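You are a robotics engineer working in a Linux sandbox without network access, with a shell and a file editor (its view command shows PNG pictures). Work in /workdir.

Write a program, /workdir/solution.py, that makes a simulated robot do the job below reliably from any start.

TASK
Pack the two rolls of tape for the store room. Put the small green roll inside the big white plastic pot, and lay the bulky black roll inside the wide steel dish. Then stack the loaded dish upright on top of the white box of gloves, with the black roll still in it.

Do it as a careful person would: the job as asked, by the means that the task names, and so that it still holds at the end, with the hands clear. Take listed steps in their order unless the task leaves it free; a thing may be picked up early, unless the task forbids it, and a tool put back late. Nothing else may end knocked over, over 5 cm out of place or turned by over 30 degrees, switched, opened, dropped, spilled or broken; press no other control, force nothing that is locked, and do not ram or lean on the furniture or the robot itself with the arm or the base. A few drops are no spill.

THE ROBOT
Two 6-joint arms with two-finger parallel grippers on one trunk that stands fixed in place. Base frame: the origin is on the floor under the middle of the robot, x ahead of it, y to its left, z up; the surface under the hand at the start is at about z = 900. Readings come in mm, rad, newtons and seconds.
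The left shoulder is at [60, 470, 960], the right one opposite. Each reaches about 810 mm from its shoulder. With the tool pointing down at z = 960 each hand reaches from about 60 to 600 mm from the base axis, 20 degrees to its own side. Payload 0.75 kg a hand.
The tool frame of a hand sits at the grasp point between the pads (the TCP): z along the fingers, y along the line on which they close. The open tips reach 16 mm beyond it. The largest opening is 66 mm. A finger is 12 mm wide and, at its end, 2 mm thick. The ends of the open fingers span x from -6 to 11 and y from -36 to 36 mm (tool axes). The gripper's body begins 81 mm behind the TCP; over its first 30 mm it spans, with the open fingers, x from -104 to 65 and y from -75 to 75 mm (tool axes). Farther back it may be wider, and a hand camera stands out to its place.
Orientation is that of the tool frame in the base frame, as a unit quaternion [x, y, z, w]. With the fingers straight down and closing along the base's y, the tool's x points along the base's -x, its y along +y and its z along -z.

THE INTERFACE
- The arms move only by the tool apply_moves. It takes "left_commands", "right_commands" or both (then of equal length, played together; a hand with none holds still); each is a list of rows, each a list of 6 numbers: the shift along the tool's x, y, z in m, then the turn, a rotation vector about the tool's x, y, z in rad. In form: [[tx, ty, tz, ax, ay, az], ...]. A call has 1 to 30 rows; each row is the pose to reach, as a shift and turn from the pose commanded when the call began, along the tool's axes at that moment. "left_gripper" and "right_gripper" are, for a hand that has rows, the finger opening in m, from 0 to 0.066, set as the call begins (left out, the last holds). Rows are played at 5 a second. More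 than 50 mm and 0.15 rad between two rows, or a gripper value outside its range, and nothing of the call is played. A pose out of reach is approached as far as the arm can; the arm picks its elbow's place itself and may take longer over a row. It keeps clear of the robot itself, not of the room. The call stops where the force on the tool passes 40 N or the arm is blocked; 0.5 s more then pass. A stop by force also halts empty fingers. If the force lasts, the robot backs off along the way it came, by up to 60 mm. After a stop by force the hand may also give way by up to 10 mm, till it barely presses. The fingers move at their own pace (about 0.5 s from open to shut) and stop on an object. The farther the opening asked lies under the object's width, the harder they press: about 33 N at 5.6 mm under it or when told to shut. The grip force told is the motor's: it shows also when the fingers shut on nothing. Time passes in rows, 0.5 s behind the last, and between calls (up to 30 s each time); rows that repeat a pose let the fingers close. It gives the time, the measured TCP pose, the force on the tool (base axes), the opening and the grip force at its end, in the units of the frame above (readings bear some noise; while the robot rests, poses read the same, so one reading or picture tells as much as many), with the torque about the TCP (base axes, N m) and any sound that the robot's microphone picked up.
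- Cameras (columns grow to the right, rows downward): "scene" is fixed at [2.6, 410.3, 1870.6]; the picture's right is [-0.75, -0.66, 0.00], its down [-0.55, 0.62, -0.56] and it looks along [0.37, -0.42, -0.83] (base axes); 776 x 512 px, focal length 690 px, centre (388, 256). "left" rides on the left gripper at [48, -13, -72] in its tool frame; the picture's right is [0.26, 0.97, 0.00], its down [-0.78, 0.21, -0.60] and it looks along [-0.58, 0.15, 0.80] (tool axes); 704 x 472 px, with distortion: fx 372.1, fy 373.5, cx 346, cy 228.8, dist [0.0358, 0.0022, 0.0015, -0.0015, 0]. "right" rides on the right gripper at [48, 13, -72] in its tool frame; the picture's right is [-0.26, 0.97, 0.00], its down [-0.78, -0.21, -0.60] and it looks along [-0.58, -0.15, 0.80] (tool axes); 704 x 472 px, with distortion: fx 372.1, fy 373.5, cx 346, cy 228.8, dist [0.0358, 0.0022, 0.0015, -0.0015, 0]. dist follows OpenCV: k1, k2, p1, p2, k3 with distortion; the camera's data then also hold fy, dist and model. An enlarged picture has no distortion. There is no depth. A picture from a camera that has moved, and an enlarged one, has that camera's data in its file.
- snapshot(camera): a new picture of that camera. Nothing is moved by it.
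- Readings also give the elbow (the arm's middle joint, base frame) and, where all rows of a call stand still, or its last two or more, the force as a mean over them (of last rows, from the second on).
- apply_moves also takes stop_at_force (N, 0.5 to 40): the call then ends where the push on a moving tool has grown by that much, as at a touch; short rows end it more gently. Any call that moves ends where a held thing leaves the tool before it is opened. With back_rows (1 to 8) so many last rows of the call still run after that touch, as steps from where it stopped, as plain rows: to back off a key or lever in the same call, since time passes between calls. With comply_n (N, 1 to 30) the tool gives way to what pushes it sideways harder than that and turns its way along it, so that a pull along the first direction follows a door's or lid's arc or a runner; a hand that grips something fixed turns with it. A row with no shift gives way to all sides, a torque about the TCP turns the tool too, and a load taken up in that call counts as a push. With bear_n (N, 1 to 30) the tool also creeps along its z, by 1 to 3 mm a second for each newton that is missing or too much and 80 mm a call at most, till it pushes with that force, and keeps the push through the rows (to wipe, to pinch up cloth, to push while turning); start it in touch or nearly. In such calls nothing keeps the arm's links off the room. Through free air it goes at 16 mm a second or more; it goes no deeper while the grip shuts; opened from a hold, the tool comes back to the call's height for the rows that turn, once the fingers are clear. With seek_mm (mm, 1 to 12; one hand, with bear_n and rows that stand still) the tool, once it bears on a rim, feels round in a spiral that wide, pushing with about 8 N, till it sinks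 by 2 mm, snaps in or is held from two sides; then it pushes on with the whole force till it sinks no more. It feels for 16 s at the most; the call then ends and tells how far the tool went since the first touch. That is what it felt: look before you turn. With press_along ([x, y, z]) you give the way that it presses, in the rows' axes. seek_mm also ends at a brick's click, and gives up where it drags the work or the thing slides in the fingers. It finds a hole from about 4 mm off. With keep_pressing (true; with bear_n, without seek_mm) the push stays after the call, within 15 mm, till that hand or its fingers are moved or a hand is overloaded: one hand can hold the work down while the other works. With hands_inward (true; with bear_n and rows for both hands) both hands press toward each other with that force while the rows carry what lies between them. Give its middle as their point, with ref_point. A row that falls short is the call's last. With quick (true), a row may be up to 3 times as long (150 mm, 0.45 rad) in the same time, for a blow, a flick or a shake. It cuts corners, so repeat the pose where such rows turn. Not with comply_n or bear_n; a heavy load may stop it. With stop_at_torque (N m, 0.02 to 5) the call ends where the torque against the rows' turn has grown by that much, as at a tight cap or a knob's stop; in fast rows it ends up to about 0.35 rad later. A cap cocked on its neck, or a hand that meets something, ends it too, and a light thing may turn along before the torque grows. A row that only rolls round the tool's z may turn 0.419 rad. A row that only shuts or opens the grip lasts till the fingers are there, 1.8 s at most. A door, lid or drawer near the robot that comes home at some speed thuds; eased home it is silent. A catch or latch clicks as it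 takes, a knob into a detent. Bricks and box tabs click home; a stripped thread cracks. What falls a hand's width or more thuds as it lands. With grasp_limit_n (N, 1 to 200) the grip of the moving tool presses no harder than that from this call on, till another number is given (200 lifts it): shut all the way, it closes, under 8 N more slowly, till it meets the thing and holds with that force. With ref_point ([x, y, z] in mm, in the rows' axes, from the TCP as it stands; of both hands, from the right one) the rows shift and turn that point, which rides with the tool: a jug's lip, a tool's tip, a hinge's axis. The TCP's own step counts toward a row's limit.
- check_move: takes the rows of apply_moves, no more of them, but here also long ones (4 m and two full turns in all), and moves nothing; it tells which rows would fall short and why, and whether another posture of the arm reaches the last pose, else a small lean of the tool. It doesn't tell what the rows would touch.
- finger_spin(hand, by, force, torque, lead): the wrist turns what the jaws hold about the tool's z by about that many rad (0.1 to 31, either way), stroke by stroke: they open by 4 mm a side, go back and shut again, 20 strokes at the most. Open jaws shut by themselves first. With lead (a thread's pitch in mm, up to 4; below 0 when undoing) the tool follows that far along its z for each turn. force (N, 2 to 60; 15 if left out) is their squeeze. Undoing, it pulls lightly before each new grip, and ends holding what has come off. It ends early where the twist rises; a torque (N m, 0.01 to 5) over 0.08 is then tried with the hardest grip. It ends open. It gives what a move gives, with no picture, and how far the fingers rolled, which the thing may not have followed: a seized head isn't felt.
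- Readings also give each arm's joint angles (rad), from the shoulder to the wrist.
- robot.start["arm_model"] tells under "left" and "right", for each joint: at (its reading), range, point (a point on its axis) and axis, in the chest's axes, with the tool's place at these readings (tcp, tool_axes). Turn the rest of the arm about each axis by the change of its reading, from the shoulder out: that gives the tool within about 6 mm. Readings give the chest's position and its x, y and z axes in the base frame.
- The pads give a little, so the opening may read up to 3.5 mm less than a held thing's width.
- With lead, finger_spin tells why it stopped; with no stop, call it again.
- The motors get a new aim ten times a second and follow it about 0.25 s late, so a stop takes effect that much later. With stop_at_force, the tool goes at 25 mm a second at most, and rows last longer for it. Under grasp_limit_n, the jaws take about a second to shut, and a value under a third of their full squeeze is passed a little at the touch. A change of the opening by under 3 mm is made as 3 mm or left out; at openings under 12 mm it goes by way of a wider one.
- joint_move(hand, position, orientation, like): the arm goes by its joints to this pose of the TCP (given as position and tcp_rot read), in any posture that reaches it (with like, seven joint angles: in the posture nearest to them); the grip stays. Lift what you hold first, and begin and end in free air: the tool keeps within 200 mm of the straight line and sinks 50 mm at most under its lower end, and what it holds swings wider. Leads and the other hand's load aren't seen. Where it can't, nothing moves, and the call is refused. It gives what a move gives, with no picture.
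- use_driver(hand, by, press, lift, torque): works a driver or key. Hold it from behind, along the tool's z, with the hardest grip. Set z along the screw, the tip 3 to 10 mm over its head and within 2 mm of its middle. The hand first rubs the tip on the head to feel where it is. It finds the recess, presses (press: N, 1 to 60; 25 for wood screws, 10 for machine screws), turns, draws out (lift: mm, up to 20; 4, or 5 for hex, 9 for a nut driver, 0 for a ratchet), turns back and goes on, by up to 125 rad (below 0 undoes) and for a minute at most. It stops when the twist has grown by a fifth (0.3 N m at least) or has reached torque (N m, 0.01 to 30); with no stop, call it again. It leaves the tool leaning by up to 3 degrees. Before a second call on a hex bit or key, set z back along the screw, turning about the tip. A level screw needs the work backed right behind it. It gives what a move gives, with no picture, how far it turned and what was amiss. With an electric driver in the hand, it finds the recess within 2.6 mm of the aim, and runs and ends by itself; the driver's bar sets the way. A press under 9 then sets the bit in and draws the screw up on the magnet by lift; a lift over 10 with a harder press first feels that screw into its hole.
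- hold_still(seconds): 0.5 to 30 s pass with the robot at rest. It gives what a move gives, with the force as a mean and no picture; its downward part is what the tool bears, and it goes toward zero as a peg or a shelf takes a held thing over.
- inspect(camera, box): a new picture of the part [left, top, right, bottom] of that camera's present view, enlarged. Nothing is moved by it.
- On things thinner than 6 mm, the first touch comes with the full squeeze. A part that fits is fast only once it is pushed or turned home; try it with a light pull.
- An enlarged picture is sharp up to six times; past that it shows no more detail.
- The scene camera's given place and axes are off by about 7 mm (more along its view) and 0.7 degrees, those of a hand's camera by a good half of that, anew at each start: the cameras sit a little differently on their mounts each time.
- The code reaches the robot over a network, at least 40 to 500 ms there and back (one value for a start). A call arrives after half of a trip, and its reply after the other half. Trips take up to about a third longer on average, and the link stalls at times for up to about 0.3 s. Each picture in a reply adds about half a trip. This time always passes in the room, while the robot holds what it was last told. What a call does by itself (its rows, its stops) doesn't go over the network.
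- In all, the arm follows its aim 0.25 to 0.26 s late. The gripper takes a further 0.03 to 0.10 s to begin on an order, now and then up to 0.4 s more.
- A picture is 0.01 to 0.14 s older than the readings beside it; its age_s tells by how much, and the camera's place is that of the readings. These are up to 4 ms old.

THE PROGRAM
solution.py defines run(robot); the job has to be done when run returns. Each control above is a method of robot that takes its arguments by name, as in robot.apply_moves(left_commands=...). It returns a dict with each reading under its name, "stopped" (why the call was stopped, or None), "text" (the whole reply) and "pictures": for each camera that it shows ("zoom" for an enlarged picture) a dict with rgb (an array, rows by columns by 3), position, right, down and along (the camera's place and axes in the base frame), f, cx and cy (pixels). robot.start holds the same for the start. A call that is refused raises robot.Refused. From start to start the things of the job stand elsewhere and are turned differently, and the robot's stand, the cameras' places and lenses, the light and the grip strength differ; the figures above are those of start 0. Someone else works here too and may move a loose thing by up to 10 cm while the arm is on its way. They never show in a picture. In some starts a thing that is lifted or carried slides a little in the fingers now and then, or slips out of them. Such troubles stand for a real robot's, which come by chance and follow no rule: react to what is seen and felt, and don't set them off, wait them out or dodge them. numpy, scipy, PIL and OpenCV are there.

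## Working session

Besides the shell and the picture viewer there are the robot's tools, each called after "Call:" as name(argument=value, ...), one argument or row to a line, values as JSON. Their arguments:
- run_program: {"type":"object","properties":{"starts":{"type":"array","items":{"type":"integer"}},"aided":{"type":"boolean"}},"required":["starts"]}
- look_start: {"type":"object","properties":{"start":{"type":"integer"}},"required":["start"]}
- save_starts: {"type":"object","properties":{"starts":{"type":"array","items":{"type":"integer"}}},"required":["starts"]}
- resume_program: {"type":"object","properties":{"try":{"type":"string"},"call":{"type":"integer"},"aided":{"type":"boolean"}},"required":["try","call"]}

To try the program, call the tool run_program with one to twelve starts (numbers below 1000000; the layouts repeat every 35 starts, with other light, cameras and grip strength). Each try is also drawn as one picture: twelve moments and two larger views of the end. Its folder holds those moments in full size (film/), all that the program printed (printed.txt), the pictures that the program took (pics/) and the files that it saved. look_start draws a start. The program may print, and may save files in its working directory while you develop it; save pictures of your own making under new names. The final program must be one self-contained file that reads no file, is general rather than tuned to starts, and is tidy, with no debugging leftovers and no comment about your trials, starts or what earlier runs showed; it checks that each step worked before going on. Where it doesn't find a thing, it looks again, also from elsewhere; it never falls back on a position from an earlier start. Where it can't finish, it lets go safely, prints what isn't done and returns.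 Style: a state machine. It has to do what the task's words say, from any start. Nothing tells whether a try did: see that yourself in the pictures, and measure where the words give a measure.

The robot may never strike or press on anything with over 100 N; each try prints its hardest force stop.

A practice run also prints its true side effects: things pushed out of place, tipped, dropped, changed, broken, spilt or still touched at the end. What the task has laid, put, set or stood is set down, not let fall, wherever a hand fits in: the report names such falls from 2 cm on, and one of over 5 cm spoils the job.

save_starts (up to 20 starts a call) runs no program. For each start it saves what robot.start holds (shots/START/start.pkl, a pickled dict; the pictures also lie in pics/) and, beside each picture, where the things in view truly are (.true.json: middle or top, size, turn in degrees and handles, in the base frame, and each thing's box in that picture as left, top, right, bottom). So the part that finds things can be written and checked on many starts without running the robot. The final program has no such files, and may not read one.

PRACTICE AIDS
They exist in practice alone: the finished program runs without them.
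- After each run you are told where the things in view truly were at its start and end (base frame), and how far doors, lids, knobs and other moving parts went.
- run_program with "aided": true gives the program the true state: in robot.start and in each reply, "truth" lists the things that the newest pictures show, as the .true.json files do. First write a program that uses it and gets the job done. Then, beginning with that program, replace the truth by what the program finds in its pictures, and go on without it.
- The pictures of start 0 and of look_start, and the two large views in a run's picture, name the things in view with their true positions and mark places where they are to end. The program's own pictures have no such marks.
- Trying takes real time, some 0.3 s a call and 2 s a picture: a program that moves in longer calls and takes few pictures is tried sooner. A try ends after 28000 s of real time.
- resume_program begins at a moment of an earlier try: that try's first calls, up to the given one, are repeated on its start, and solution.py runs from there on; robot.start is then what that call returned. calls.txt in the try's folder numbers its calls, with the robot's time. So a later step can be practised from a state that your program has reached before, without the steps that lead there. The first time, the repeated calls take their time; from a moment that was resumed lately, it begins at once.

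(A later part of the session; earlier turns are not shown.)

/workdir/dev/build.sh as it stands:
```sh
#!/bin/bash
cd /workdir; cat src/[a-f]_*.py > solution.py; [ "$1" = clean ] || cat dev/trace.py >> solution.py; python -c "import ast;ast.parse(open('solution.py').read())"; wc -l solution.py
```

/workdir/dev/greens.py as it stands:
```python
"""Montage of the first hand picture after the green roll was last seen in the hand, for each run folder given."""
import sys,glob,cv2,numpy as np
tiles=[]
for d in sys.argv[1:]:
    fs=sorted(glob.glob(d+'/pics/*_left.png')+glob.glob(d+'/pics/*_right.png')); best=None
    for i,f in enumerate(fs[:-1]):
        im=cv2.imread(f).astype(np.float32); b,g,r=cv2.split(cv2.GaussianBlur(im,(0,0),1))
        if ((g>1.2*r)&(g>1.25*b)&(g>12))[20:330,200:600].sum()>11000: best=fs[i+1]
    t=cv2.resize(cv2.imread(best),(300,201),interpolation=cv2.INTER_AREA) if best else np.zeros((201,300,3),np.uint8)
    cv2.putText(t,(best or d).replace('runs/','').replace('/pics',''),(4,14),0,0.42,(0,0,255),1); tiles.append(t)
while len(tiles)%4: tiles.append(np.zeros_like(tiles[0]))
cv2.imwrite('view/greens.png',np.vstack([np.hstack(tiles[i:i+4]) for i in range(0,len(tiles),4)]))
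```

```bash
cd /workdir && dev/build.sh clean && wc -l solution.py && awk 'length>120' solution.py | head && python dev/unused.py | head -40 && grep -n "inj\|TRACE\|trace" solution.py | head
```

```text
2063 solution.py
2063 solution.py
never loaded: ['_', '__init__', 'abandon', 'carry', 'check', 'finish', 'pick', 'preview', 'put_back', 'recover', 'set_down']
patches unused args {'eye'}
patches unused args {'eye'}
patches unused args {'eye'}
patches unused args {'eye'}
pose unused args {'arm'}
drawback unused args {'arm', 'stance', 'target'}
way_out unused args {'target'}
picked_at unused args {'bench', 'place'}
arrived unused args {'touched'}
delivered unused args {'bench'}
seems_done unused args {'bench'}
picked_at unused args {'place'}
spots unused args {'origin'}
undefined: set()
```

```bash
cd /workdir && ls runs | tail -30 && for d in runs/072_start*; do echo == $d; grep -i "pot" $d/trace.txt | tail -15; done
```

```text
061_start10506
061_start10509
061_start10510
061_start10516
061_start10521
061_start10522
061_start10524
061_start10526
062_start10526
063_start10526
064_start20116
065_start20080
066_start10521
067_start10521
068_start10521
069_start10521
069_start10526
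069_start20080
069_start20116
070_start20080
071_start10501
071_start10509
071_start10521
071_start10522
071_start10524
071_start7020
072_start10503
072_start10509
072_start10521
072_start7020
== runs/072_start10503
   [84] hand pot [300.2 210.8 899.1] tilt0.9 q0.86 o0.86 s0.31 near [302.2 211.1 901. ] 
   [88] last pot [301.4 209.8 897.9] tilt0.9 q0.64 o0.83 s0.20 d [ 1.2 -1.  -1.2]
[96] t176 PUT_BACK pot left 
   pot stage [ 334.5  262.2 1032.1] err [ 0.4 -0.1 -1.3] gap 2.4
   pot stage [ 340.9  258.9 1032.1] err [-1.4 -0.3  4.2] gap 2.4
   pot stage [ 347.3  255.7 1032.1] err [ 0.2 -0.7  0.1] gap 2.4
While setting the pot back in its place: FAKE slip.
[101] t185 RECOVER pot left 
[102] t188 PUT_BACK pot left 
   pot stage [ 354.1  251.8 1032.5] err [-0.4  0.3  1.9] gap 2.4
   pot stage [ 360.3  248.7 1032.5] err [-0.  -1.2  0.4] gap 2.4
   pot stage [ 366.6  245.7 1032.3] err [-1.6 -0.5  0.4] gap 2.0
   pot stage [ 372.8  242.6 1032.1] err [-0.5 -0.5  0.8] gap 2.0
[110] t201 SURVEY pot left 
   scene pot [338.8 191.9 899.1] tilt0.0 q0.80 o0.80 s0.61 
== runs/072_start10509
   [78] hand pot [368.4 137.6 903.4] tilt3.0 q0.73 o0.95 s0.31 near [366.  144.6 899.6] 
   [84] last pot [367.7 137.6 903.7] tilt3.0 q0.34 o0.73 s0.19 d [-0.6 -0.   0.3]
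[91] t156 PUT_BACK pot left 
   pot stage [ 326.9  189.  1036.4] err [-0.1  0.1 -0.5] gap 2.3
   pot stage [ 324.   182.4 1036.4] err [-0.1  0.9  3.7] gap 2.3
   pot stage [ 321.1  175.9 1036.4] err [-0.8 -0.1  3. ] gap 2.3
While setting the pot back in its place: FAKE slip.
[96] t164 RECOVER pot left 
[97] t166 PUT_BACK pot left 
   pot stage [ 317.6  169.4 1039.4] err [ 0.7 -0.   0. ] gap 2.1
   pot stage [ 314.9  162.8 1039.4] err [-0.3  0.5  0.6] gap 2.1
   pot stage [ 312.1  156.2 1037.9] err [ 0.8 -0.   1.8] gap 2.1
   pot stage [ 309.4  149.6 1036.4] err [1.5 0.1 2.9] gap 2.1
[105] t178 SURVEY pot left 
   scene pot [343.9  97.5 903.4] tilt0.0 q0.85 o0.85 s1.00 
== runs/072_start10521
   [73] zoom pot [723.3 331.6 900. ] tilt0.0 q0.31 o0.34 s0.76
   [73] search pot none
[73] t112 PICK pot left 
   [75] hand pot [518.9 219.9 897.3] tilt0.8 q0.76 o0.76 s0.88 near [520.9 221.6 896.8] 
   [79] hand pot [515.9 223.5 899. ] tilt1.6 q0.74 o0.74 s0.35 near [521.1 222.7 898. ] 
   [82] last pot [514.6 224.4 900.4] tilt1.4 q0.72 o0.72 s0.28 d [-1.3  1.   1.4]
[91] t142 PUT_BACK pot left 
   pot stage [ 470.9  195.9 1033. ] err [ 0.5 -1.1  3.2] gap 3.8
   pot stage [ 475.8  201.2 1033. ] err [-0.2 -0.7  3.5] gap 3.8
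   pot stage [ 480.7  206.4 1033. ] err [ 1.4 -0.   3.7] gap 3.8
   pot stage [ 485.6  211.7 1033. ] err [0.3 0.3 0.4] gap 3.8
   pot stage [ 490.5  217.  1033. ] err [-0.6  1.2 -1.8] gap 3.8
   pot stage [ 495.4  222.3 1033. ] err [-2.  -0.1 -4.6] gap 3.8
[104] t158 SURVEY pot left 
   scene pot [546.9 251.5 899. ] tilt0.0 q0.88 o0.88 s1.00 
== runs/072_start7020
   scene pot [273.7 119.7 900. ] tilt0.0 q0.80 o0.80 s1.00 
   [39] confirm pot [270.1 146.1 899.6] tilt0.3 q0.65 o0.77 s0.31 aim [275.7 141.9 899. ] 28 
[59] t79 PREVIEW pot left 
   [61] hand pot [263.9 150.6 901. ] tilt1.8 q0.80 o0.83 s0.94 near [270.7 146.4 899. ] 
[62] t84 CHECK pot left 
[64] t87 SURVEY pot left 
```

Call:
run_program(
  starts=[8752,8754,8757,8763,8765,8768,8771,8773,8775,8776,8778,8781],
)

```text
start 8752: the program ran to its end; ended at 268 s after 183 calls; force stops 0; side effects: none; picture: runs/073_start8752/film.png
truly, at the start (base frame, mm): insulating tape middle [435.0, 306.0, 909.0], turned 162.0 degrees; waste water pot middle [289.0, 227.0, 965.0], turned 8.0 degrees; duct tape middle [315.0, -313.0, 924.0], turned -7.0 degrees; parts dish top [311.0, -38.0, 914.0], turned -32.0 degrees; steel parts dish middle [311.0, -38.0, 921.0], turned -32.0 degrees; box of nitrile gloves middle [540.0, 70.0, 933.0], turned -90.0 degrees; coarse filter middle [565.0, -455.0, 950.0], turned -99.0 degrees; absolute filter middle [545.0, -360.0, 950.0], turned -86.0 degrees; beaker middle [550.0, 400.0, 947.0], turned -90.0 degrees; salt pot middle [570.0, 510.0, 930.0], turned -90.0 degrees; weighing dish middle [530.0, 615.0, 912.0], turned -90.0 degrees; clogged filter middle [570.0, -270.0, 950.0], turned -77.0 degrees; memory card middle [530.0, -180.0, 902.0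], turned -78.0 degrees; flask of salt water middle [690.0, 390.0, 972.0], turned -90.0 degrees
truly, at the end (base frame, mm): insulating tape middle [274.0, 235.0, 913.0], turned 127.0 degrees; waste water pot middle [290.0, 225.0, 965.0], turned 9.0 degrees; duct tape middle [538.0, 85.0, 1004.0], turned 58.0 degrees; parts dish top [534.0, 84.0, 980.0], turned 4.0 degrees; steel parts dish middle [534.0, 84.0, 987.0], turned 4.0 degrees; box of nitrile gloves middle [536.0, 73.0, 933.0], turned -90.0 degrees; coarse filter middle [565.0, -455.0, 950.0], turned -99.0 degrees; absolute filter middle [545.0, -360.0, 950.0], turned -86.0 degrees; beaker middle [550.0, 400.0, 947.0], turned -90.0 degrees; salt pot middle [570.0, 510.0, 930.0], turned -90.0 degrees; weighing dish middle [530.0, 615.0, 912.0], turned -90.0 degrees; clogged filter middle [570.0, -270.0, 950.0], turned -77.0 degrees
truly, parts that move: cleaner spray trigger turns from 0 (shut) to 20 (open) degrees: -0 at the start, -0 to -0 on the way, -0 at the end; lab balance tare button slides from 0 (shut) to 2 (open) mm: -0 at the start, -0 to -0 on the way, -0 at the end; generator switch turns from -12 (shut) to 12 (open) degrees: -12 at the start, -12 to -12 on the way, -12 at the end; generator head turns from 0 (shut) to 100 (open) degrees: -0 at the start, -0 to -0 on the way, -0 at the end; top drawer slides from 0 (shut) to 475 (open) mm: 0 at the start, 0 to 0 on the way, 0 at the end; fan speed dial turns from -120 (shut) to 120 (open) degrees: -120 at the start, -120 to -120 on the way, -120 at the end; second drawer slides from 0 (shut) to 475 (open) mm: 0 at the start, 0 to 0 on the way, 0 at the end; fan switch turns from -12 (shut) to 12 (open) degrees: -12 at the start, -12 to -12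 on the way, -12 at the end
While laying the black roll inside the dish: the black roll is no longer under the hand.
All done.

start 8754: the program ran to its end; ended at 234 s after 164 calls; force stops 0; side effects: none; picture: runs/073_start8754/film.png
truly, at the start (base frame, mm): insulating tape middle [609.0, 161.0, 909.0], turned -177.0 degrees; waste water pot middle [354.0, 132.0, 965.0], turned -168.0 degrees; duct tape middle [333.0, -289.0, 924.0], turned -162.0 degrees; parts dish top [367.0, -104.0, 914.0], turned 93.0 degrees; steel parts dish middle [367.0, -104.0, 921.0], turned 93.0 degrees; box of nitrile gloves middle [540.0, -30.0, 933.0], turned -90.0 degrees; absolute filter middle [545.0, -460.0, 950.0], turned -86.0 degrees; weighing dish middle [530.0, 515.0, 912.0], turned -90.0 degrees; coarse filter middle [565.0, -555.0, 950.0], turned -99.0 degrees; clogged filter middle [570.0, -370.0, 950.0], turned -77.0 degrees; salt pot middle [570.0, 410.0, 930.0], turned -90.0 degrees; beaker middle [550.0, 300.0, 947.0], turned -90.0 degrees; spare jar middle [430.0, 750.0, 939.0], turned -90.0 degrees; memory card middle [530.0, -280.0, 902.0], turned -78.0 degrees; stirring spoon middle [590.0, 660.0, 907.0], turned -83.0 degrees
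truly, at the end (base frame, mm): insulating tape middle [368.0, 148.0, 913.0], turned 155.0 degrees; waste water pot middle [356.0, 133.0, 965.0], turned -169.0 degrees; duct tape middle [537.0, -30.0, 1004.0], turned -160.0 degrees; parts dish top [537.0, -34.0, 980.0], turned 77.0 degrees; steel parts dish middle [537.0, -34.0, 987.0], turned 77.0 degrees; box of nitrile gloves middle [541.0, -30.0, 933.0], turned -90.0 degrees; absolute filter middle [545.0, -460.0, 950.0], turned -86.0 degrees; weighing dish middle [530.0, 515.0, 912.0], turned -90.0 degrees; coarse filter middle [565.0, -555.0, 950.0], turned -99.0 degrees; clogged filter middle [570.0, -370.0, 950.0], turned -77.0 degrees; salt pot middle [570.0, 410.0, 930.0], turned -90.0 degrees; beaker middle [550.0, 300.0, 947.0], turned -90.0 degrees; memory card middle [530.0, -280.0, 902.0], turned -78.0 degrees; stirring spoon middle [590.0, 660.0, 907.0], turned -83.0 degrees
truly, parts that move: cleaner spray trigger turns from 0 (shut) to 20 (open) degrees: -0 at the start, -0 to -0 on the way, -0 at the end; generator head turns from 0 (shut) to 100 (open) degrees: -0 at the start, -0 to -0 on the way, -0 at the end; generator switch turns from -12 (shut) to 12 (open) degrees: -12 at the start, -12 to -12 on the way, -12 at the end; top drawer slides from 0 (shut) to 475 (open) mm: 0 at the start, 0 to 0 on the way, 0 at the end; fan switch turns from -12 (shut) to 12 (open) degrees: -12 at the start, -12 to -12 on the way, -12 at the end; second drawer slides from 0 (shut) to 475 (open) mm: 0 at the start, 0 to 0 on the way, 0 at the end; fan speed dial turns from -120 (shut) to 120 (open) degrees: -120 at the start, -120 to -120 on the way, -120 at the end
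All done.

start 8757: the program ran to its end; ended at 266 s after 168 calls; force stops 0; side effects: none; picture: runs/073_start8757/film.png
truly, at the start (base frame, mm): insulating tape middle [408.0, 299.0, 909.0], turned 132.0 degrees; waste water pot middle [376.0, 159.0, 965.0], turned 154.0 degrees; duct tape middle [398.0, -273.0, 924.0], turned 166.0 degrees; parts dish top [357.0, -79.0, 914.0], turned 34.0 degrees; steel parts dish middle [357.0, -79.0, 921.0], turned 34.0 degrees; box of nitrile gloves middle [540.0, 70.0, 933.0], turned -90.0 degrees; coarse filter middle [565.0, -455.0, 950.0], turned -99.0 degrees; beaker middle [550.0, 400.0, 947.0], turned -90.0 degrees; absolute filter middle [545.0, -360.0, 950.0], turned -86.0 degrees; salt pot middle [570.0, 510.0, 930.0], turned -90.0 degrees; weighing dish middle [530.0, 615.0, 912.0], turned -90.0 degrees; clogged filter middle [570.0, -270.0, 950.0], turned -77.0 degrees; memory card middle [530.0, -180.0, 902.0], turned -78.0 degrees; flask of salt water middle [690.0, 390.0, 972.0], turned -90.0 degrees
truly, at the end (base frame, mm): insulating tape middle [377.0, 145.0, 913.0], turned 87.0 degrees; waste water pot middle [376.0, 159.0, 965.0], turned 154.0 degrees; duct tape middle [535.0, 72.0, 1004.0], turned 154.0 degrees; parts dish top [537.0, 76.0, 980.0], turned 9.0 degrees; steel parts dish middle [537.0, 76.0, 987.0], turned 9.0 degrees; box of nitrile gloves middle [540.0, 70.0, 933.0], turned -90.0 degrees; beaker middle [550.0, 400.0, 947.0], turned -90.0 degrees; coarse filter middle [565.0, -455.0, 950.0], turned -99.0 degrees; absolute filter middle [545.0, -360.0, 950.0], turned -86.0 degrees; salt pot middle [570.0, 510.0, 930.0], turned -90.0 degrees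; weighing dish middle [530.0, 615.0, 912.0], turned -90.0 degrees; clogged filter middle [570.0, -270.0, 950.0], turned -77.0 degrees
truly, parts that move: generator switch turns from -12 (shut) to 12 (open) degrees: -12 at the start, -12 to -12 on the way, -12 at the end; cleaner spray trigger turns from 0 (shut) to 20 (open) degrees: -0 at the start, -0 to -0 on the way, -0 at the end; generator head turns from 0 (shut) to 100 (open) degrees: -0 at the start, -0 to -0 on the way, -0 at the end; top drawer slides from 0 (shut) to 475 (open) mm: 0 at the start, 0 to 0 on the way, 0 at the end; fan switch turns from -12 (shut) to 12 (open) degrees: -12 at the start, -12 to -12 on the way, -12 at the end; fan speed dial turns from -120 (shut) to 120 (open) degrees: -120 at the start, -120 to -120 on the way, -120 at the end; second drawer slides from 0 (shut) to 475 (open) mm: 0 at the start, 0 to 0 on the way, 0 at the end
All done.

start 8763: the program ran to its end; ended at 312 s after 193 calls; force stops 0; side effects: none; picture: runs/073_start8763/film.png
truly, at the start (base frame, mm): insulating tape middle [528.0, 178.0, 909.0], turned 162.0 degrees; waste water pot middle [346.0, 124.0, 965.0], turned 60.0 degrees; duct tape middle [293.0, -243.0, 924.0], turned 88.0 degrees; parts dish top [361.0, -70.0, 914.0], turned -111.0 degrees; steel parts dish middle [361.0, -70.0, 921.0], turned -111.0 degrees; box of nitrile gloves middle [540.0, -30.0, 933.0], turned -90.0 degrees; absolute filter middle [545.0, -460.0, 950.0], turned -86.0 degrees; weighing dish middle [530.0, 515.0, 912.0], turned -90.0 degrees; coarse filter middle [565.0, -555.0, 950.0], turned -99.0 degrees; clogged filter middle [570.0, -370.0, 950.0], turned -77.0 degrees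; salt pot middle [570.0, 410.0, 930.0], turned -90.0 degrees; beaker middle [550.0, 300.0, 947.0], turned -90.0 degrees; spare jar middle [430.0, 750.0, 939.0], turned -90.0 degrees; memory card middle [530.0, -280.0, 902.0], turned -78.0 degrees; stirring spoon middle [590.0, 660.0, 907.0], turned -83.0 degrees
truly, at the end (base frame, mm): insulating tape middle [333.0, 124.0, 913.0], turned 114.0 degrees; waste water pot middle [348.0, 127.0, 965.0], turned 59.0 degrees; duct tape middle [527.0, -38.0, 1004.0], turned 82.0 degrees; parts dish top [523.0, -38.0, 980.0], turned -128.0 degrees; steel parts dish middle [523.0, -38.0, 987.0], turned -128.0 degrees; box of nitrile gloves middle [535.0, -32.0, 933.0], turned -90.0 degrees; absolute filter middle [545.0, -460.0, 950.0], turned -86.0 degrees; coarse filter middle [565.0, -555.0, 950.0], turned -99.0 degrees; weighing dish middle [530.0, 515.0, 912.0], turned -90.0 degrees; clogged filter middle [570.0, -370.0, 950.0], turned -77.0 degrees; salt pot middle [570.0, 410.0, 930.0], turned -90.0 degrees; beaker middle [550.0, 300.0, 947.0], turned -90.0 degrees; memory card middle [530.0, -280.0, 902.0], turned -78.0 degrees; stirring spoon middle [590.0, 660.0, 907.0], turned -83.0 degrees
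truly, parts that move: generator switch turns from -12 (shut) to 12 (open) degrees: -12 at the start, -12 to -12 on the way, -12 at the end; generator head turns from 0 (shut) to 100 (open) degrees: -0 at the start, -0 to -0 on the way, -0 at the end; top drawer slides from 0 (shut) to 475 (open) mm: 0 at the start, 0 to 0 on the way, 0 at the end; fan switch turns from -12 (shut) to 12 (open) degrees: -12 at the start, -12 to -12 on the way, -12 at the end; second drawer slides from 0 (shut) to 475 (open) mm: 0 at the start, 0 to 0 on the way, 0 at the end
While putting the green roll inside the pot: the green roll is no longer under the hand.
All done.

start 8765: the program ran to its end; ended at 334 s after 233 calls; force stops 0; side effects: none; picture: runs/073_start8765/film.png
truly, at the start (base frame, mm): insulating tape middle [437.0, 273.0, 909.0], turned -59.0 degrees; waste water pot middle [314.0, 119.0, 965.0], turned 76.0 degrees; duct tape middle [346.0, -345.0, 924.0], turned 160.0 degrees; parts dish top [313.0, -84.0, 914.0], turned 73.0 degrees; steel parts dish middle [313.0, -84.0, 921.0], turned 73.0 degrees; box of nitrile gloves middle [540.0, 20.0, 933.0], turned -90.0 degrees; absolute filter middle [545.0, -410.0, 950.0], turned -86.0 degrees; coarse filter middle [565.0, -505.0, 950.0], turned -99.0 degrees; weighing dish middle [530.0, 565.0, 912.0], turned -90.0 degrees; beaker middle [550.0, 350.0, 947.0], turned -90.0 degrees; salt pot middle [570.0, 460.0, 930.0], turned -90.0 degrees; clogged filter middle [570.0, -320.0, 950.0], turned -77.0 degrees; memory card middle [530.0, -230.0, 902.0], turned -78.0 degrees; spare jar middle [430.0, 800.0, 939.0], turned -90.0 degrees; stirring spoon middle [590.0, 710.0, 907.0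], turned -83.0 degrees
truly, at the end (base frame, mm): insulating tape middle [328.0, 127.0, 913.0], turned -77.0 degrees; waste water pot middle [314.0, 119.0, 965.0], turned 76.0 degrees; duct tape middle [534.0, 17.0, 1004.0], turned -180.0 degrees; parts dish top [531.0, 20.0, 980.0], turned 57.0 degrees; steel parts dish middle [531.0, 20.0, 987.0], turned 57.0 degrees; box of nitrile gloves middle [541.0, 20.0, 933.0], turned -90.0 degrees; weighing dish middle [530.0, 565.0, 912.0], turned -90.0 degrees; beaker middle [550.0, 350.0, 947.0], turned -90.0 degrees; salt pot middle [570.0, 460.0, 930.0], turned -90.0 degrees; coarse filter middle [565.0, -505.0, 950.0], turned -99.0 degrees; spare jar middle [430.0, 800.0, 939.0], turned -90.0 degrees; absolute filter middle [545.0, -410.0, 950.0], turned -86.0 degrees; stirring spoon middle [590.0, 710.0, 907.0], turned -83.0 degrees
truly, parts that move: cleaner spray trigger turns from 0 (shut) to 20 (open) degrees: -0 at the start, -0 to -0 on the way, -0 at the end; generator switch turns from -12 (shut) to 12 (open) degrees: -12 at the start, -12 to -12 on the way, -12 at the end; generator head turns from 0 (shut) to 100 (open) degrees: -0 at the start, -0 to -0 on the way, -0 at the end; top drawer slides from 0 (shut) to 475 (open) mm: 0 at the start, 0 to 0 on the way, 0 at the end; fan speed dial turns from -120 (shut) to 120 (open) degrees: -120 at the start, -120 to -120 on the way, -120 at the end; second drawer slides from 0 (shut) to 475 (open) mm: 0 at the start, 0 to 0 on the way, 0 at the end; fan switch turns from -12 (shut) to 12 (open) degrees: -12 at the start, -12 to -12 on the way, -12 at the end
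While stacking the loaded dish on the box of gloves: the box of gloves is not seen under the hand.
All done.

start 8768: the program ran to its end; ended at 284 s after 193 calls; force stops 0; side effects: none; picture: runs/073_start8768/film.png
truly, at the start (base frame, mm): insulating tape middle [575.0, 187.0, 909.0], turned 6.0 degrees; waste water pot middle [416.0, 174.0, 965.0], turned -117.0 degrees; duct tape middle [437.0, -277.0, 924.0], turned -151.0 degrees; parts dish top [337.0, -93.0, 914.0], turned -176.0 degrees; steel parts dish middle [337.0, -93.0, 921.0], turned -176.0 degrees; box of nitrile gloves middle [590.0, 20.0, 933.0], turned -90.0 degrees; absolute filter middle [595.0, -410.0, 950.0], turned -86.0 degrees; coarse filter middle [615.0, -505.0, 950.0], turned -99.0 degrees; weighing dish middle [580.0, 565.0, 912.0], turned -90.0 degrees; beaker middle [600.0, 350.0, 947.0], turned -90.0 degrees; salt pot middle [620.0, 460.0, 930.0], turned -90.0 degrees; clogged filter middle [620.0, -320.0, 950.0], turned -77.0 degrees; spare jar middle [480.0, 800.0, 939.0], turned -90.0 degrees; memory card middle [580.0, -230.0, 902.0], turned -78.0 degrees
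truly, at the end (base frame, mm): insulating tape middle [405.0, 171.0, 913.0], turned -8.0 degrees; waste water pot middle [415.0, 176.0, 965.0], turned -117.0 degrees; duct tape middle [581.0, -3.0, 1004.0], turned -158.0 degrees; parts dish top [576.0, -1.0, 980.0], turned 171.0 degrees; steel parts dish middle [576.0, -1.0, 987.0], turned 171.0 degrees; box of nitrile gloves middle [581.0, 12.0, 933.0], turned -90.0 degrees; absolute filter middle [595.0, -410.0, 950.0], turned -86.0 degrees; coarse filter middle [615.0, -505.0, 950.0], turned -99.0 degrees; weighing dish middle [580.0, 565.0, 912.0], turned -90.0 degrees; beaker middle [600.0, 350.0, 947.0], turned -90.0 degrees; salt pot middle [620.0, 460.0, 930.0], turned -90.0 degrees; clogged filter middle [620.0, -320.0, 950.0], turned -77.0 degrees; memory card middle [580.0, -230.0, 902.0], turned -78.0 degrees
truly, parts that move: generator switch turns from -12 (shut) to 12 (open) degrees: -12 at the start, -12 to -12 on the way, -12 at the end; cleaner spray trigger turns from 0 (shut) to 20 (open) degrees: -0 at the start, -0 to -0 on the way, -0 at the end; generator head turns from 0 (shut) to 100 (open) degrees: -0 at the start, -0 to -0 on the way, -0 at the end; top drawer slides from 0 (shut) to 475 (open) mm: 0 at the start, 0 to 0 on the way, 0 at the end; fan speed dial turns from -120 (shut) to 120 (open) degrees: -120 at the start, -120 to -120 on the way, -120 at the end; fan switch turns from -12 (shut) to 12 (open) degrees: -12 at the start, -12 to -12 on the way, -12 at the end; second drawer slides from 0 (shut) to 475 (open) mm: 0 at the start, 0 to 0 on the way, 0 at the end
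While laying the black roll inside the dish: the right arm was stopped: stopped in row 5 (right hand): the held thing left the tool; the commanded pose is now the measured one.
All done.

start 8771: the program ran to its end; ended at 249 s after 166 calls; force stops 0; side effects: none; picture: runs/073_start8771/film.png
truly, at the start (base frame, mm): insulating tape middle [483.0, 333.0, 909.0], turned 10.0 degrees; waste water pot middle [522.0, 218.0, 965.0], turned -175.0 degrees; duct tape middle [320.0, -296.0, 924.0], turned -105.0 degrees; parts dish top [391.0, -94.0, 914.0], turned 167.0 degrees; steel parts dish middle [391.0, -94.0, 921.0], turned 167.0 degrees; box of nitrile gloves middle [590.0, 20.0, 933.0], turned -90.0 degrees; absolute filter middle [595.0, -410.0, 950.0], turned -86.0 degrees; coarse filter middle [615.0, -505.0, 950.0], turned -99.0 degrees; weighing dish middle [580.0, 565.0, 912.0], turned -90.0 degrees; beaker middle [600.0, 350.0, 947.0], turned -90.0 degrees; salt pot middle [620.0, 460.0, 930.0], turned -90.0 degrees; clogged filter middle [620.0, -320.0, 950.0], turned -77.0 degrees; spare jar middle [480.0, 800.0, 939.0], turned -90.0 degrees; memory card middle [580.0, -230.0, 902.0], turned -78.0 degrees
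truly, at the end (base frame, mm): insulating tape middle [532.0, 226.0, 913.0], turned 12.0 degrees; waste water pot middle [520.0, 215.0, 965.0], turned -175.0 degrees; duct tape middle [572.0, 39.0, 1004.0], turned -79.0 degrees; parts dish top [570.0, 36.0, 980.0], turned 179.0 degrees; steel parts dish middle [570.0, 36.0, 987.0], turned 179.0 degrees; box of nitrile gloves middle [586.0, 22.0, 933.0], turned -90.0 degrees; absolute filter middle [595.0, -410.0, 950.0], turned -86.0 degrees; coarse filter middle [615.0, -505.0, 950.0], turned -99.0 degrees; weighing dish middle [580.0, 565.0, 912.0], turned -90.0 degrees; beaker middle [600.0, 350.0, 947.0], turned -90.0 degrees; salt pot middle [620.0, 460.0, 930.0], turned -90.0 degrees; clogged filter middle [620.0, -320.0, 950.0], turned -77.0 degrees
truly, parts that move: cleaner spray trigger turns from 0 (shut) to 20 (open) degrees: -0 at the start, -0 to -0 on the way, -0 at the end; generator switch turns from -12 (shut) to 12 (open) degrees: -12 at the start, -12 to -12 on the way, -12 at the end; lab balance tare button slides from 0 (shut) to 2 (open) mm: -0 at the start, -0 to -0 on the way, -0 at the end; generator head turns from 0 (shut) to 100 (open) degrees: -0 at the start, -0 to -0 on the way, -0 at the end; top drawer slides from 0 (shut) to 475 (open) mm: 0 at the start, 0 to 0 on the way, 0 at the end; fan speed dial turns from -120 (shut) to 120 (open) degrees: -120 at the start, -120 to -120 on the way, -120 at the end; second drawer slides from 0 (shut) to 475 (open) mm: 0 at the start, 0 to 0 on the way, 0 at the end; fan switch turns from -12 (shut) to 12 (open) degrees: -12 at the start, -12 to -12 on the way, -12 at the end
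All done.

start 8773: the program ran to its end; ended at 273 s after 157 calls; force stops 0; side effects: none; picture: runs/073_start8773/film.png
truly, at the start (base frame, mm): insulating tape middle [549.0, 147.0, 909.0], turned 35.0 degrees; waste water pot middle [353.0, 157.0, 965.0], turned -55.0 degrees; duct tape middle [332.0, -366.0, 924.0], turned 169.0 degrees; parts dish top [362.0, -165.0, 914.0], turned 42.0 degrees; steel parts dish middle [362.0, -165.0, 921.0], turned 42.0 degrees; box of nitrile gloves middle [540.0, -30.0, 933.0], turned -90.0 degrees; absolute filter middle [545.0, -460.0, 950.0], turned -86.0 degrees; weighing dish middle [530.0, 515.0, 912.0], turned -90.0 degrees; coarse filter middle [565.0, -555.0, 950.0], turned -99.0 degrees; clogged filter middle [570.0, -370.0, 950.0], turned -77.0 degrees; salt pot middle [570.0, 410.0, 930.0], turned -90.0 degrees; beaker middle [550.0, 300.0, 947.0], turned -90.0 degrees; spare jar middle [430.0, 750.0, 939.0], turned -90.0 degrees; memory card middle [530.0, -280.0, 902.0], turned -78.0 degrees; stirring spoon middle [590.0, 660.0, 907.0], turned -83.0 degrees
truly, at the end (base frame, mm): insulating tape middle [363.0, 166.0, 913.0], turned 18.0 degrees; waste water pot middle [350.0, 152.0, 965.0], turned -57.0 degrees; duct tape middle [539.0, -38.0, 1004.0], turned -161.0 degrees; parts dish top [535.0, -37.0, 980.0], turned 41.0 degrees; steel parts dish middle [535.0, -37.0, 987.0], turned 41.0 degrees; box of nitrile gloves middle [538.0, -30.0, 933.0], turned -90.0 degrees; absolute filter middle [545.0, -460.0, 950.0], turned -86.0 degrees; coarse filter middle [565.0, -555.0, 950.0], turned -99.0 degrees; weighing dish middle [530.0, 515.0, 912.0], turned -90.0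 degrees; clogged filter middle [570.0, -370.0, 950.0], turned -77.0 degrees; salt pot middle [570.0, 410.0, 930.0], turned -90.0 degrees; beaker middle [550.0, 300.0, 947.0], turned -90.0 degrees; spare jar middle [430.0, 750.0, 939.0], turned -90.0 degrees; memory card middle [530.0, -280.0, 902.0], turned -78.0 degrees; stirring spoon middle [590.0, 660.0, 907.0], turned -83.0 degrees
truly, parts that move: cleaner spray trigger turns from 0 (shut) to 20 (open) degrees: -0 at the start, -0 to -0 on the way, -0 at the end; generator switch turns from -12 (shut) to 12 (open) degrees: -12 at the start, -12 to -12 on the way, -12 at the end; generator head turns from 0 (shut) to 100 (open) degrees: -0 at the start, -0 to -0 on the way, -0 at the end; top drawer slides from 0 (shut) to 475 (open) mm: 0 at the start, 0 to 0 on the way, 0 at the end; fan speed dial turns from -120 (shut) to 120 (open) degrees: -120 at the start, -120 to -120 on the way, -120 at the end; second drawer slides from 0 (shut) to 475 (open) mm: 0 at the start, 0 to 0 on the way, 0 at the end; fan switch turns from -12 (shut) to 12 (open) degrees: -12 at the start, -12 to -12 on the way, -12 at the end
All done.

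start 8775: the program ran to its end; ended at 299 s after 180 calls; force stops 0; side effects: none; picture: runs/073_start8775/film.png
truly, at the start (base frame, mm): insulating tape middle [642.0, 291.0, 909.0], turned -143.0 degrees; waste water pot middle [417.0, 314.0, 965.0], turned 105.0 degrees; duct tape middle [418.0, -268.0, 924.0], turned -52.0 degrees; parts dish top [372.0, 46.0, 914.0], turned 105.0 degrees; steel parts dish middle [372.0, 46.0, 921.0], turned 105.0 degrees; box of nitrile gloves middle [581.0, 112.0, 933.0], turned -96.0 degrees; beaker middle [600.0, 450.0, 947.0], turned -90.0 degrees; coarse filter middle [615.0, -405.0, 950.0], turned -99.0 degrees; absolute filter middle [595.0, -310.0, 950.0], turned -86.0 degrees; salt pot middle [620.0, 560.0, 930.0], turned -90.0 degrees; weighing dish middle [580.0, 665.0, 912.0], turned -90.0 degrees
truly, at the end (base frame, mm): insulating tape middle [425.0, 327.0, 913.0], turned -157.0 degrees; waste water pot middle [416.0, 314.0, 965.0], turned 105.0 degrees; duct tape middle [579.0, 121.0, 1004.0], turned 13.0 degrees; parts dish top [575.0, 120.0, 980.0], turned 122.0 degrees; steel parts dish middle [575.0, 120.0, 987.0], turned 122.0 degrees; box of nitrile gloves middle [579.0, 112.0, 933.0], turned -96.0 degrees; coarse filter middle [615.0, -405.0, 950.0], turned -99.0 degrees; absolute filter middle [595.0, -310.0, 950.0], turned -86.0 degrees
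truly, parts that move: generator switch turns from -12 (shut) to 12 (open) degrees: -12 at the start, -12 to -12 on the way, -12 at the end; generator head turns from 0 (shut) to 100 (open) degrees: -0 at the start, -0 to -0 on the way, -0 at the end; fan switch turns from -12 (shut) to 12 (open) degrees: -12 at the start, -12 to -12 on the way, -12 at the end; top drawer slides from 0 (shut) to 475 (open) mm: 0 at the start, 0 to 0 on the way, 0 at the end; fan speed dial turns from -120 (shut) to 120 (open) degrees: -120 at the start, -120 to -120 on the way, -120 at the end; second drawer slides from 0 (shut) to 475 (open) mm: 0 at the start, 0 to 0 on the way, 0 at the end
While laying the black roll inside the dish: the black roll is no longer under the hand.
All done.

start 8776: the program ran to its end; ended at 233 s after 152 calls; force stops 0; side effects: none; picture: runs/073_start8776/film.png
truly, at the start (base frame, mm): insulating tape middle [399.0, 147.0, 909.0], turned 138.0 degrees; waste water pot middle [385.0, 20.0, 965.0], turned 4.0 degrees; duct tape middle [379.0, -448.0, 924.0], turned 53.0 degrees; parts dish top [313.0, -179.0, 914.0], turned 133.0 degrees; steel parts dish middle [313.0, -179.0, 921.0], turned 133.0 degrees; box of nitrile gloves middle [552.0, -18.0, 933.0], turned -75.0 degrees; spare jar middle [430.0, 650.0, 939.0], turned -90.0 degrees; weighing dish middle [530.0, 415.0, 912.0], turned -90.0 degrees; salt pot middle [570.0, 310.0, 930.0], turned -90.0 degrees; stirring spoon middle [590.0, 560.0, 907.0], turned -83.0 degrees; lab oven heat dial middle [559.0, 725.0, 972.0], turned to 0.0 degrees (shut 0.0, open 270.0); ink pad middle [350.0, 800.0, 908.0], turned -90.0 degrees; beaker middle [550.0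, 200.0, 947.0], turned -90.0 degrees; memory card middle [530.0, -380.0, 902.0], turned -78.0 degrees
truly, at the end (base frame, mm): insulating tape middle [402.0, 18.0, 913.0], turned -161.0 degrees; waste water pot middle [383.0, 21.0, 965.0], turned 4.0 degrees; duct tape middle [553.0, -34.0, 1004.0], turned 93.0 degrees; parts dish top [550.0, -32.0, 980.0], turned 131.0 degrees; steel parts dish middle [550.0, -32.0, 987.0], turned 131.0 degrees; box of nitrile gloves middle [550.0, -20.0, 933.0], turned -76.0 degrees; spare jar middle [430.0, 650.0, 939.0], turned -90.0 degrees; absolute filter middle [545.0, -560.0, 950.0], turned -86.0 degrees; clogged filter middle [570.0, -470.0, 950.0], turned -77.0 degrees; weighing dish middle [530.0, 415.0, 912.0], turned -90.0 degrees; memory card middle [530.0, -380.0, 902.0], turned -78.0 degrees; coarse filter middle [565.0, -655.0, 950.0], turned -99.0 degrees; stirring spoon middle [590.0, 560.0, 907.0], turned -83.0 degrees; salt pot middle [570.0, 310.0, 930.0], turned -90.0 degrees; lab oven heat dial middle [559.0, 725.0, 972.0], turned to 0.0 degrees (shut 0.0, open 270.0); memory card middle [620.0, -365.0, 902.0], turned -107.0 degrees
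truly, parts that move: lab oven heat dial turns from 0 (shut) to 270 (open) degrees: 0 at the start, 0 to 0 on the way, 0 at the end; top drawer slides from 0 (shut) to 475 (open) mm: 0 at the start, 0 to 0 on the way, 0 at the end; cleaner spray trigger turns from 0 (shut) to 20 (open) degrees: -0 at the start, -0 to -0 on the way, -0 at the end; lab balance tare button slides from 0 (shut) to 2 (open) mm: -0 at the start, -0 to -0 on the way, -0 at the end; generator switch turns from -12 (shut) to 12 (open) degrees: -12 at the start, -12 to -12 on the way, -12 at the end; fan speed dial turns from -120 (shut) to 120 (open) degrees: -120 at the start, -120 to -120 on the way, -120 at the end; second drawer slides from 0 (shut) to 475 (open) mm: 0 at the start, 0 to 0 on the way, 0 at the end; fan switch turns from -12 (shut) to 12 (open) degrees: -12 at the start, -12 to -12 on the way, -12 at the end
All done.

start 8778: the program ran to its end; ended at 248 s after 169 calls; force stops 0; side effects: none; picture: runs/073_start8778/film.png
truly, at the start (base frame, mm): insulating tape middle [597.0, 234.0, 909.0], turned 52.0 degrees; waste water pot middle [345.0, 147.0, 965.0], turned 38.0 degrees; duct tape middle [426.0, -303.0, 924.0], turned 52.0 degrees; parts dish top [399.0, -70.0, 914.0], turned 59.0 degrees; steel parts dish middle [399.0, -70.0, 921.0], turned 59.0 degrees; box of nitrile gloves middle [590.0, 20.0, 933.0], turned -90.0 degrees; absolute filter middle [595.0, -410.0, 950.0], turned -86.0 degrees; coarse filter middle [615.0, -505.0, 950.0], turned -99.0 degrees; weighing dish middle [580.0, 565.0, 912.0], turned -90.0 degrees; beaker middle [600.0, 350.0, 947.0], turned -90.0 degrees; salt pot middle [620.0, 460.0, 930.0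], turned -90.0 degrees; clogged filter middle [620.0, -320.0, 950.0], turned -77.0 degrees; spare jar middle [480.0, 800.0, 939.0], turned -90.0 degrees; memory card middle [580.0, -230.0, 902.0], turned -78.0 degrees
truly, at the end (base frame, mm): waste water pot middle [344.0, 147.0, 965.0], turned 38.0 degrees; duct tape middle [578.0, 32.0, 1004.0], turned 55.0 degrees; steel parts dish middle [574.0, 31.0, 987.0], turned 46.0 degrees; box of nitrile gloves middle [588.0, 20.0, 933.0], turned -90.0 degrees; weighing dish middle [580.0, 565.0, 912.0], turned -90.0 degrees; beaker middle [600.0, 350.0, 947.0], turned -90.0 degrees; salt pot middle [620.0, 460.0, 930.0], turned -90.0 degrees; spare jar middle [480.0, 800.0, 939.0], turned -90.0 degrees
truly, parts that move: generator switch turns from -12 (shut) to 12 (open) degrees: -12 at the start, -12 to -12 on the way, -12 at the end; generator head turns from 0 (shut) to 100 (open) degrees: -0 at the start, -0 to -0 on the way, -0 at the end; cleaner spray trigger turns from 0 (shut) to 20 (open) degrees: -0 at the start, -0 to -0 on the way, -0 at the end; top drawer slides from 0 (shut) to 475 (open) mm: 0 at the start, 0 to 0 on the way, 0 at the end; fan speed dial turns from -120 (shut) to 120 (open) degrees: -120 at the start, -120 to -120 on the way, -120 at the end; fan switch turns from -12 (shut) to 12 (open) degrees: -12 at the start, -12 to -12 on the way, -12 at the end; second drawer slides from 0 (shut) to 475 (open) mm: 0 at the start, 0 to 0 on the way, 0 at the end
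All done.

start 8781: the program ran to its end; ended at 212 s after 162 calls; force stops 0; side effects: none; picture: runs/073_start8781/film.png
truly, at the start (base frame, mm): insulating tape middle [440.0, 314.0, 909.0], turned -29.0 degrees; waste water pot middle [276.0, 240.0, 965.0], turned -22.0 degrees; duct tape middle [369.0, -311.0, 924.0], turned 42.0 degrees; parts dish top [344.0, 28.0, 914.0], turned -104.0 degrees; steel parts dish middle [344.0, 28.0, 921.0], turned -104.0 degrees; box of nitrile gloves middle [568.0, 130.0, 933.0], turned -79.0 degrees; coarse filter middle [565.0, -455.0, 950.0], turned -99.0 degrees; beaker middle [550.0, 400.0, 947.0], turned -90.0 degrees; absolute filter middle [545.0, -360.0, 950.0], turned -86.0 degrees; salt pot middle [570.0, 510.0, 930.0], turned -90.0 degrees; weighing dish middle [530.0, 615.0, 912.0], turned -90.0 degrees; clogged filter middle [570.0, -270.0, 950.0], turned -77.0 degrees
truly, at the end (base frame, mm): insulating tape middle [286.0, 248.0, 913.0], turned -59.0 degrees; waste water pot middle [276.0, 240.0, 965.0], turned -22.0 degrees; duct tape middle [560.0, 131.0, 1004.0], turned 75.0 degrees; parts dish top [557.0, 132.0, 980.0], turned -106.0 degrees; steel parts dish middle [557.0, 132.0, 987.0], turned -106.0 degrees; box of nitrile gloves middle [569.0, 130.0, 933.0], turned -79.0 degrees; coarse filter middle [565.0, -455.0, 950.0], turned -99.0 degrees; beaker middle [550.0, 400.0, 947.0], turned -90.0 degrees; absolute filter middle [545.0, -360.0, 950.0], turned -86.0 degrees; salt pot middle [570.0, 510.0, 930.0], turned -90.0 degrees; weighing dish middle [530.0, 615.0, 912.0], turned -90.0 degrees; clogged filter middle [570.0, -270.0, 950.0], turned -77.0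 degrees
truly, parts that move: cleaner spray trigger turns from 0 (shut) to 20 (open) degrees: -0 at the start, -0 to -0 on the way, -0 at the end; generator switch turns from -12 (shut) to 12 (open) degrees: -12 at the start, -12 to -12 on the way, -12 at the end; generator head turns from 0 (shut) to 100 (open) degrees: -0 at the start, -0 to -0 on the way, -0 at the end; top drawer slides from 0 (shut) to 475 (open) mm: 0 at the start, 0 to 0 on the way, 0 at the end; fan speed dial turns from -120 (shut) to 120 (open) degrees: -120 at the start, -120 to -120 on the way, -120 at the end; fan switch turns from -12 (shut) to 12 (open) degrees: -12 at the start, -12 to -12 on the way, -12 at the end; second drawer slides from 0 (shut) to 475 (open) mm: 0 at the start, 0 to 0 on the way, 0 at the end
All done.
```

```bash
cd /workdir && cp solution.py dev/final_073.py && python dev/greens.py runs/073_start8778 runs/073_start8776 runs/073_start8768 && ls runs/073_start8778 runs/073_start8778/film && grep -n -i "left the tool\|thud\|sound" runs/073_start8768/calls.txt | head; tail -5 runs/073_start8768/printed.txt
```

```text
runs/073_start8778:
calls.txt
film
film.png
pics
printed.txt
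solution.py

runs/073_start8778/film:
00_0s.png
01_21s.png
02_28s.png
03_45s.png
04_68s.png
05_88s.png
06_114s.png
07_135s.png
08_166s.png
09_189s.png
10_213s.png
11_248s.png
While laying the black roll inside the dish: the right arm was stopped: stopped in row 5 (right hand): the held thing left the tool; the commanded pose is now the measured one.
All done.
```

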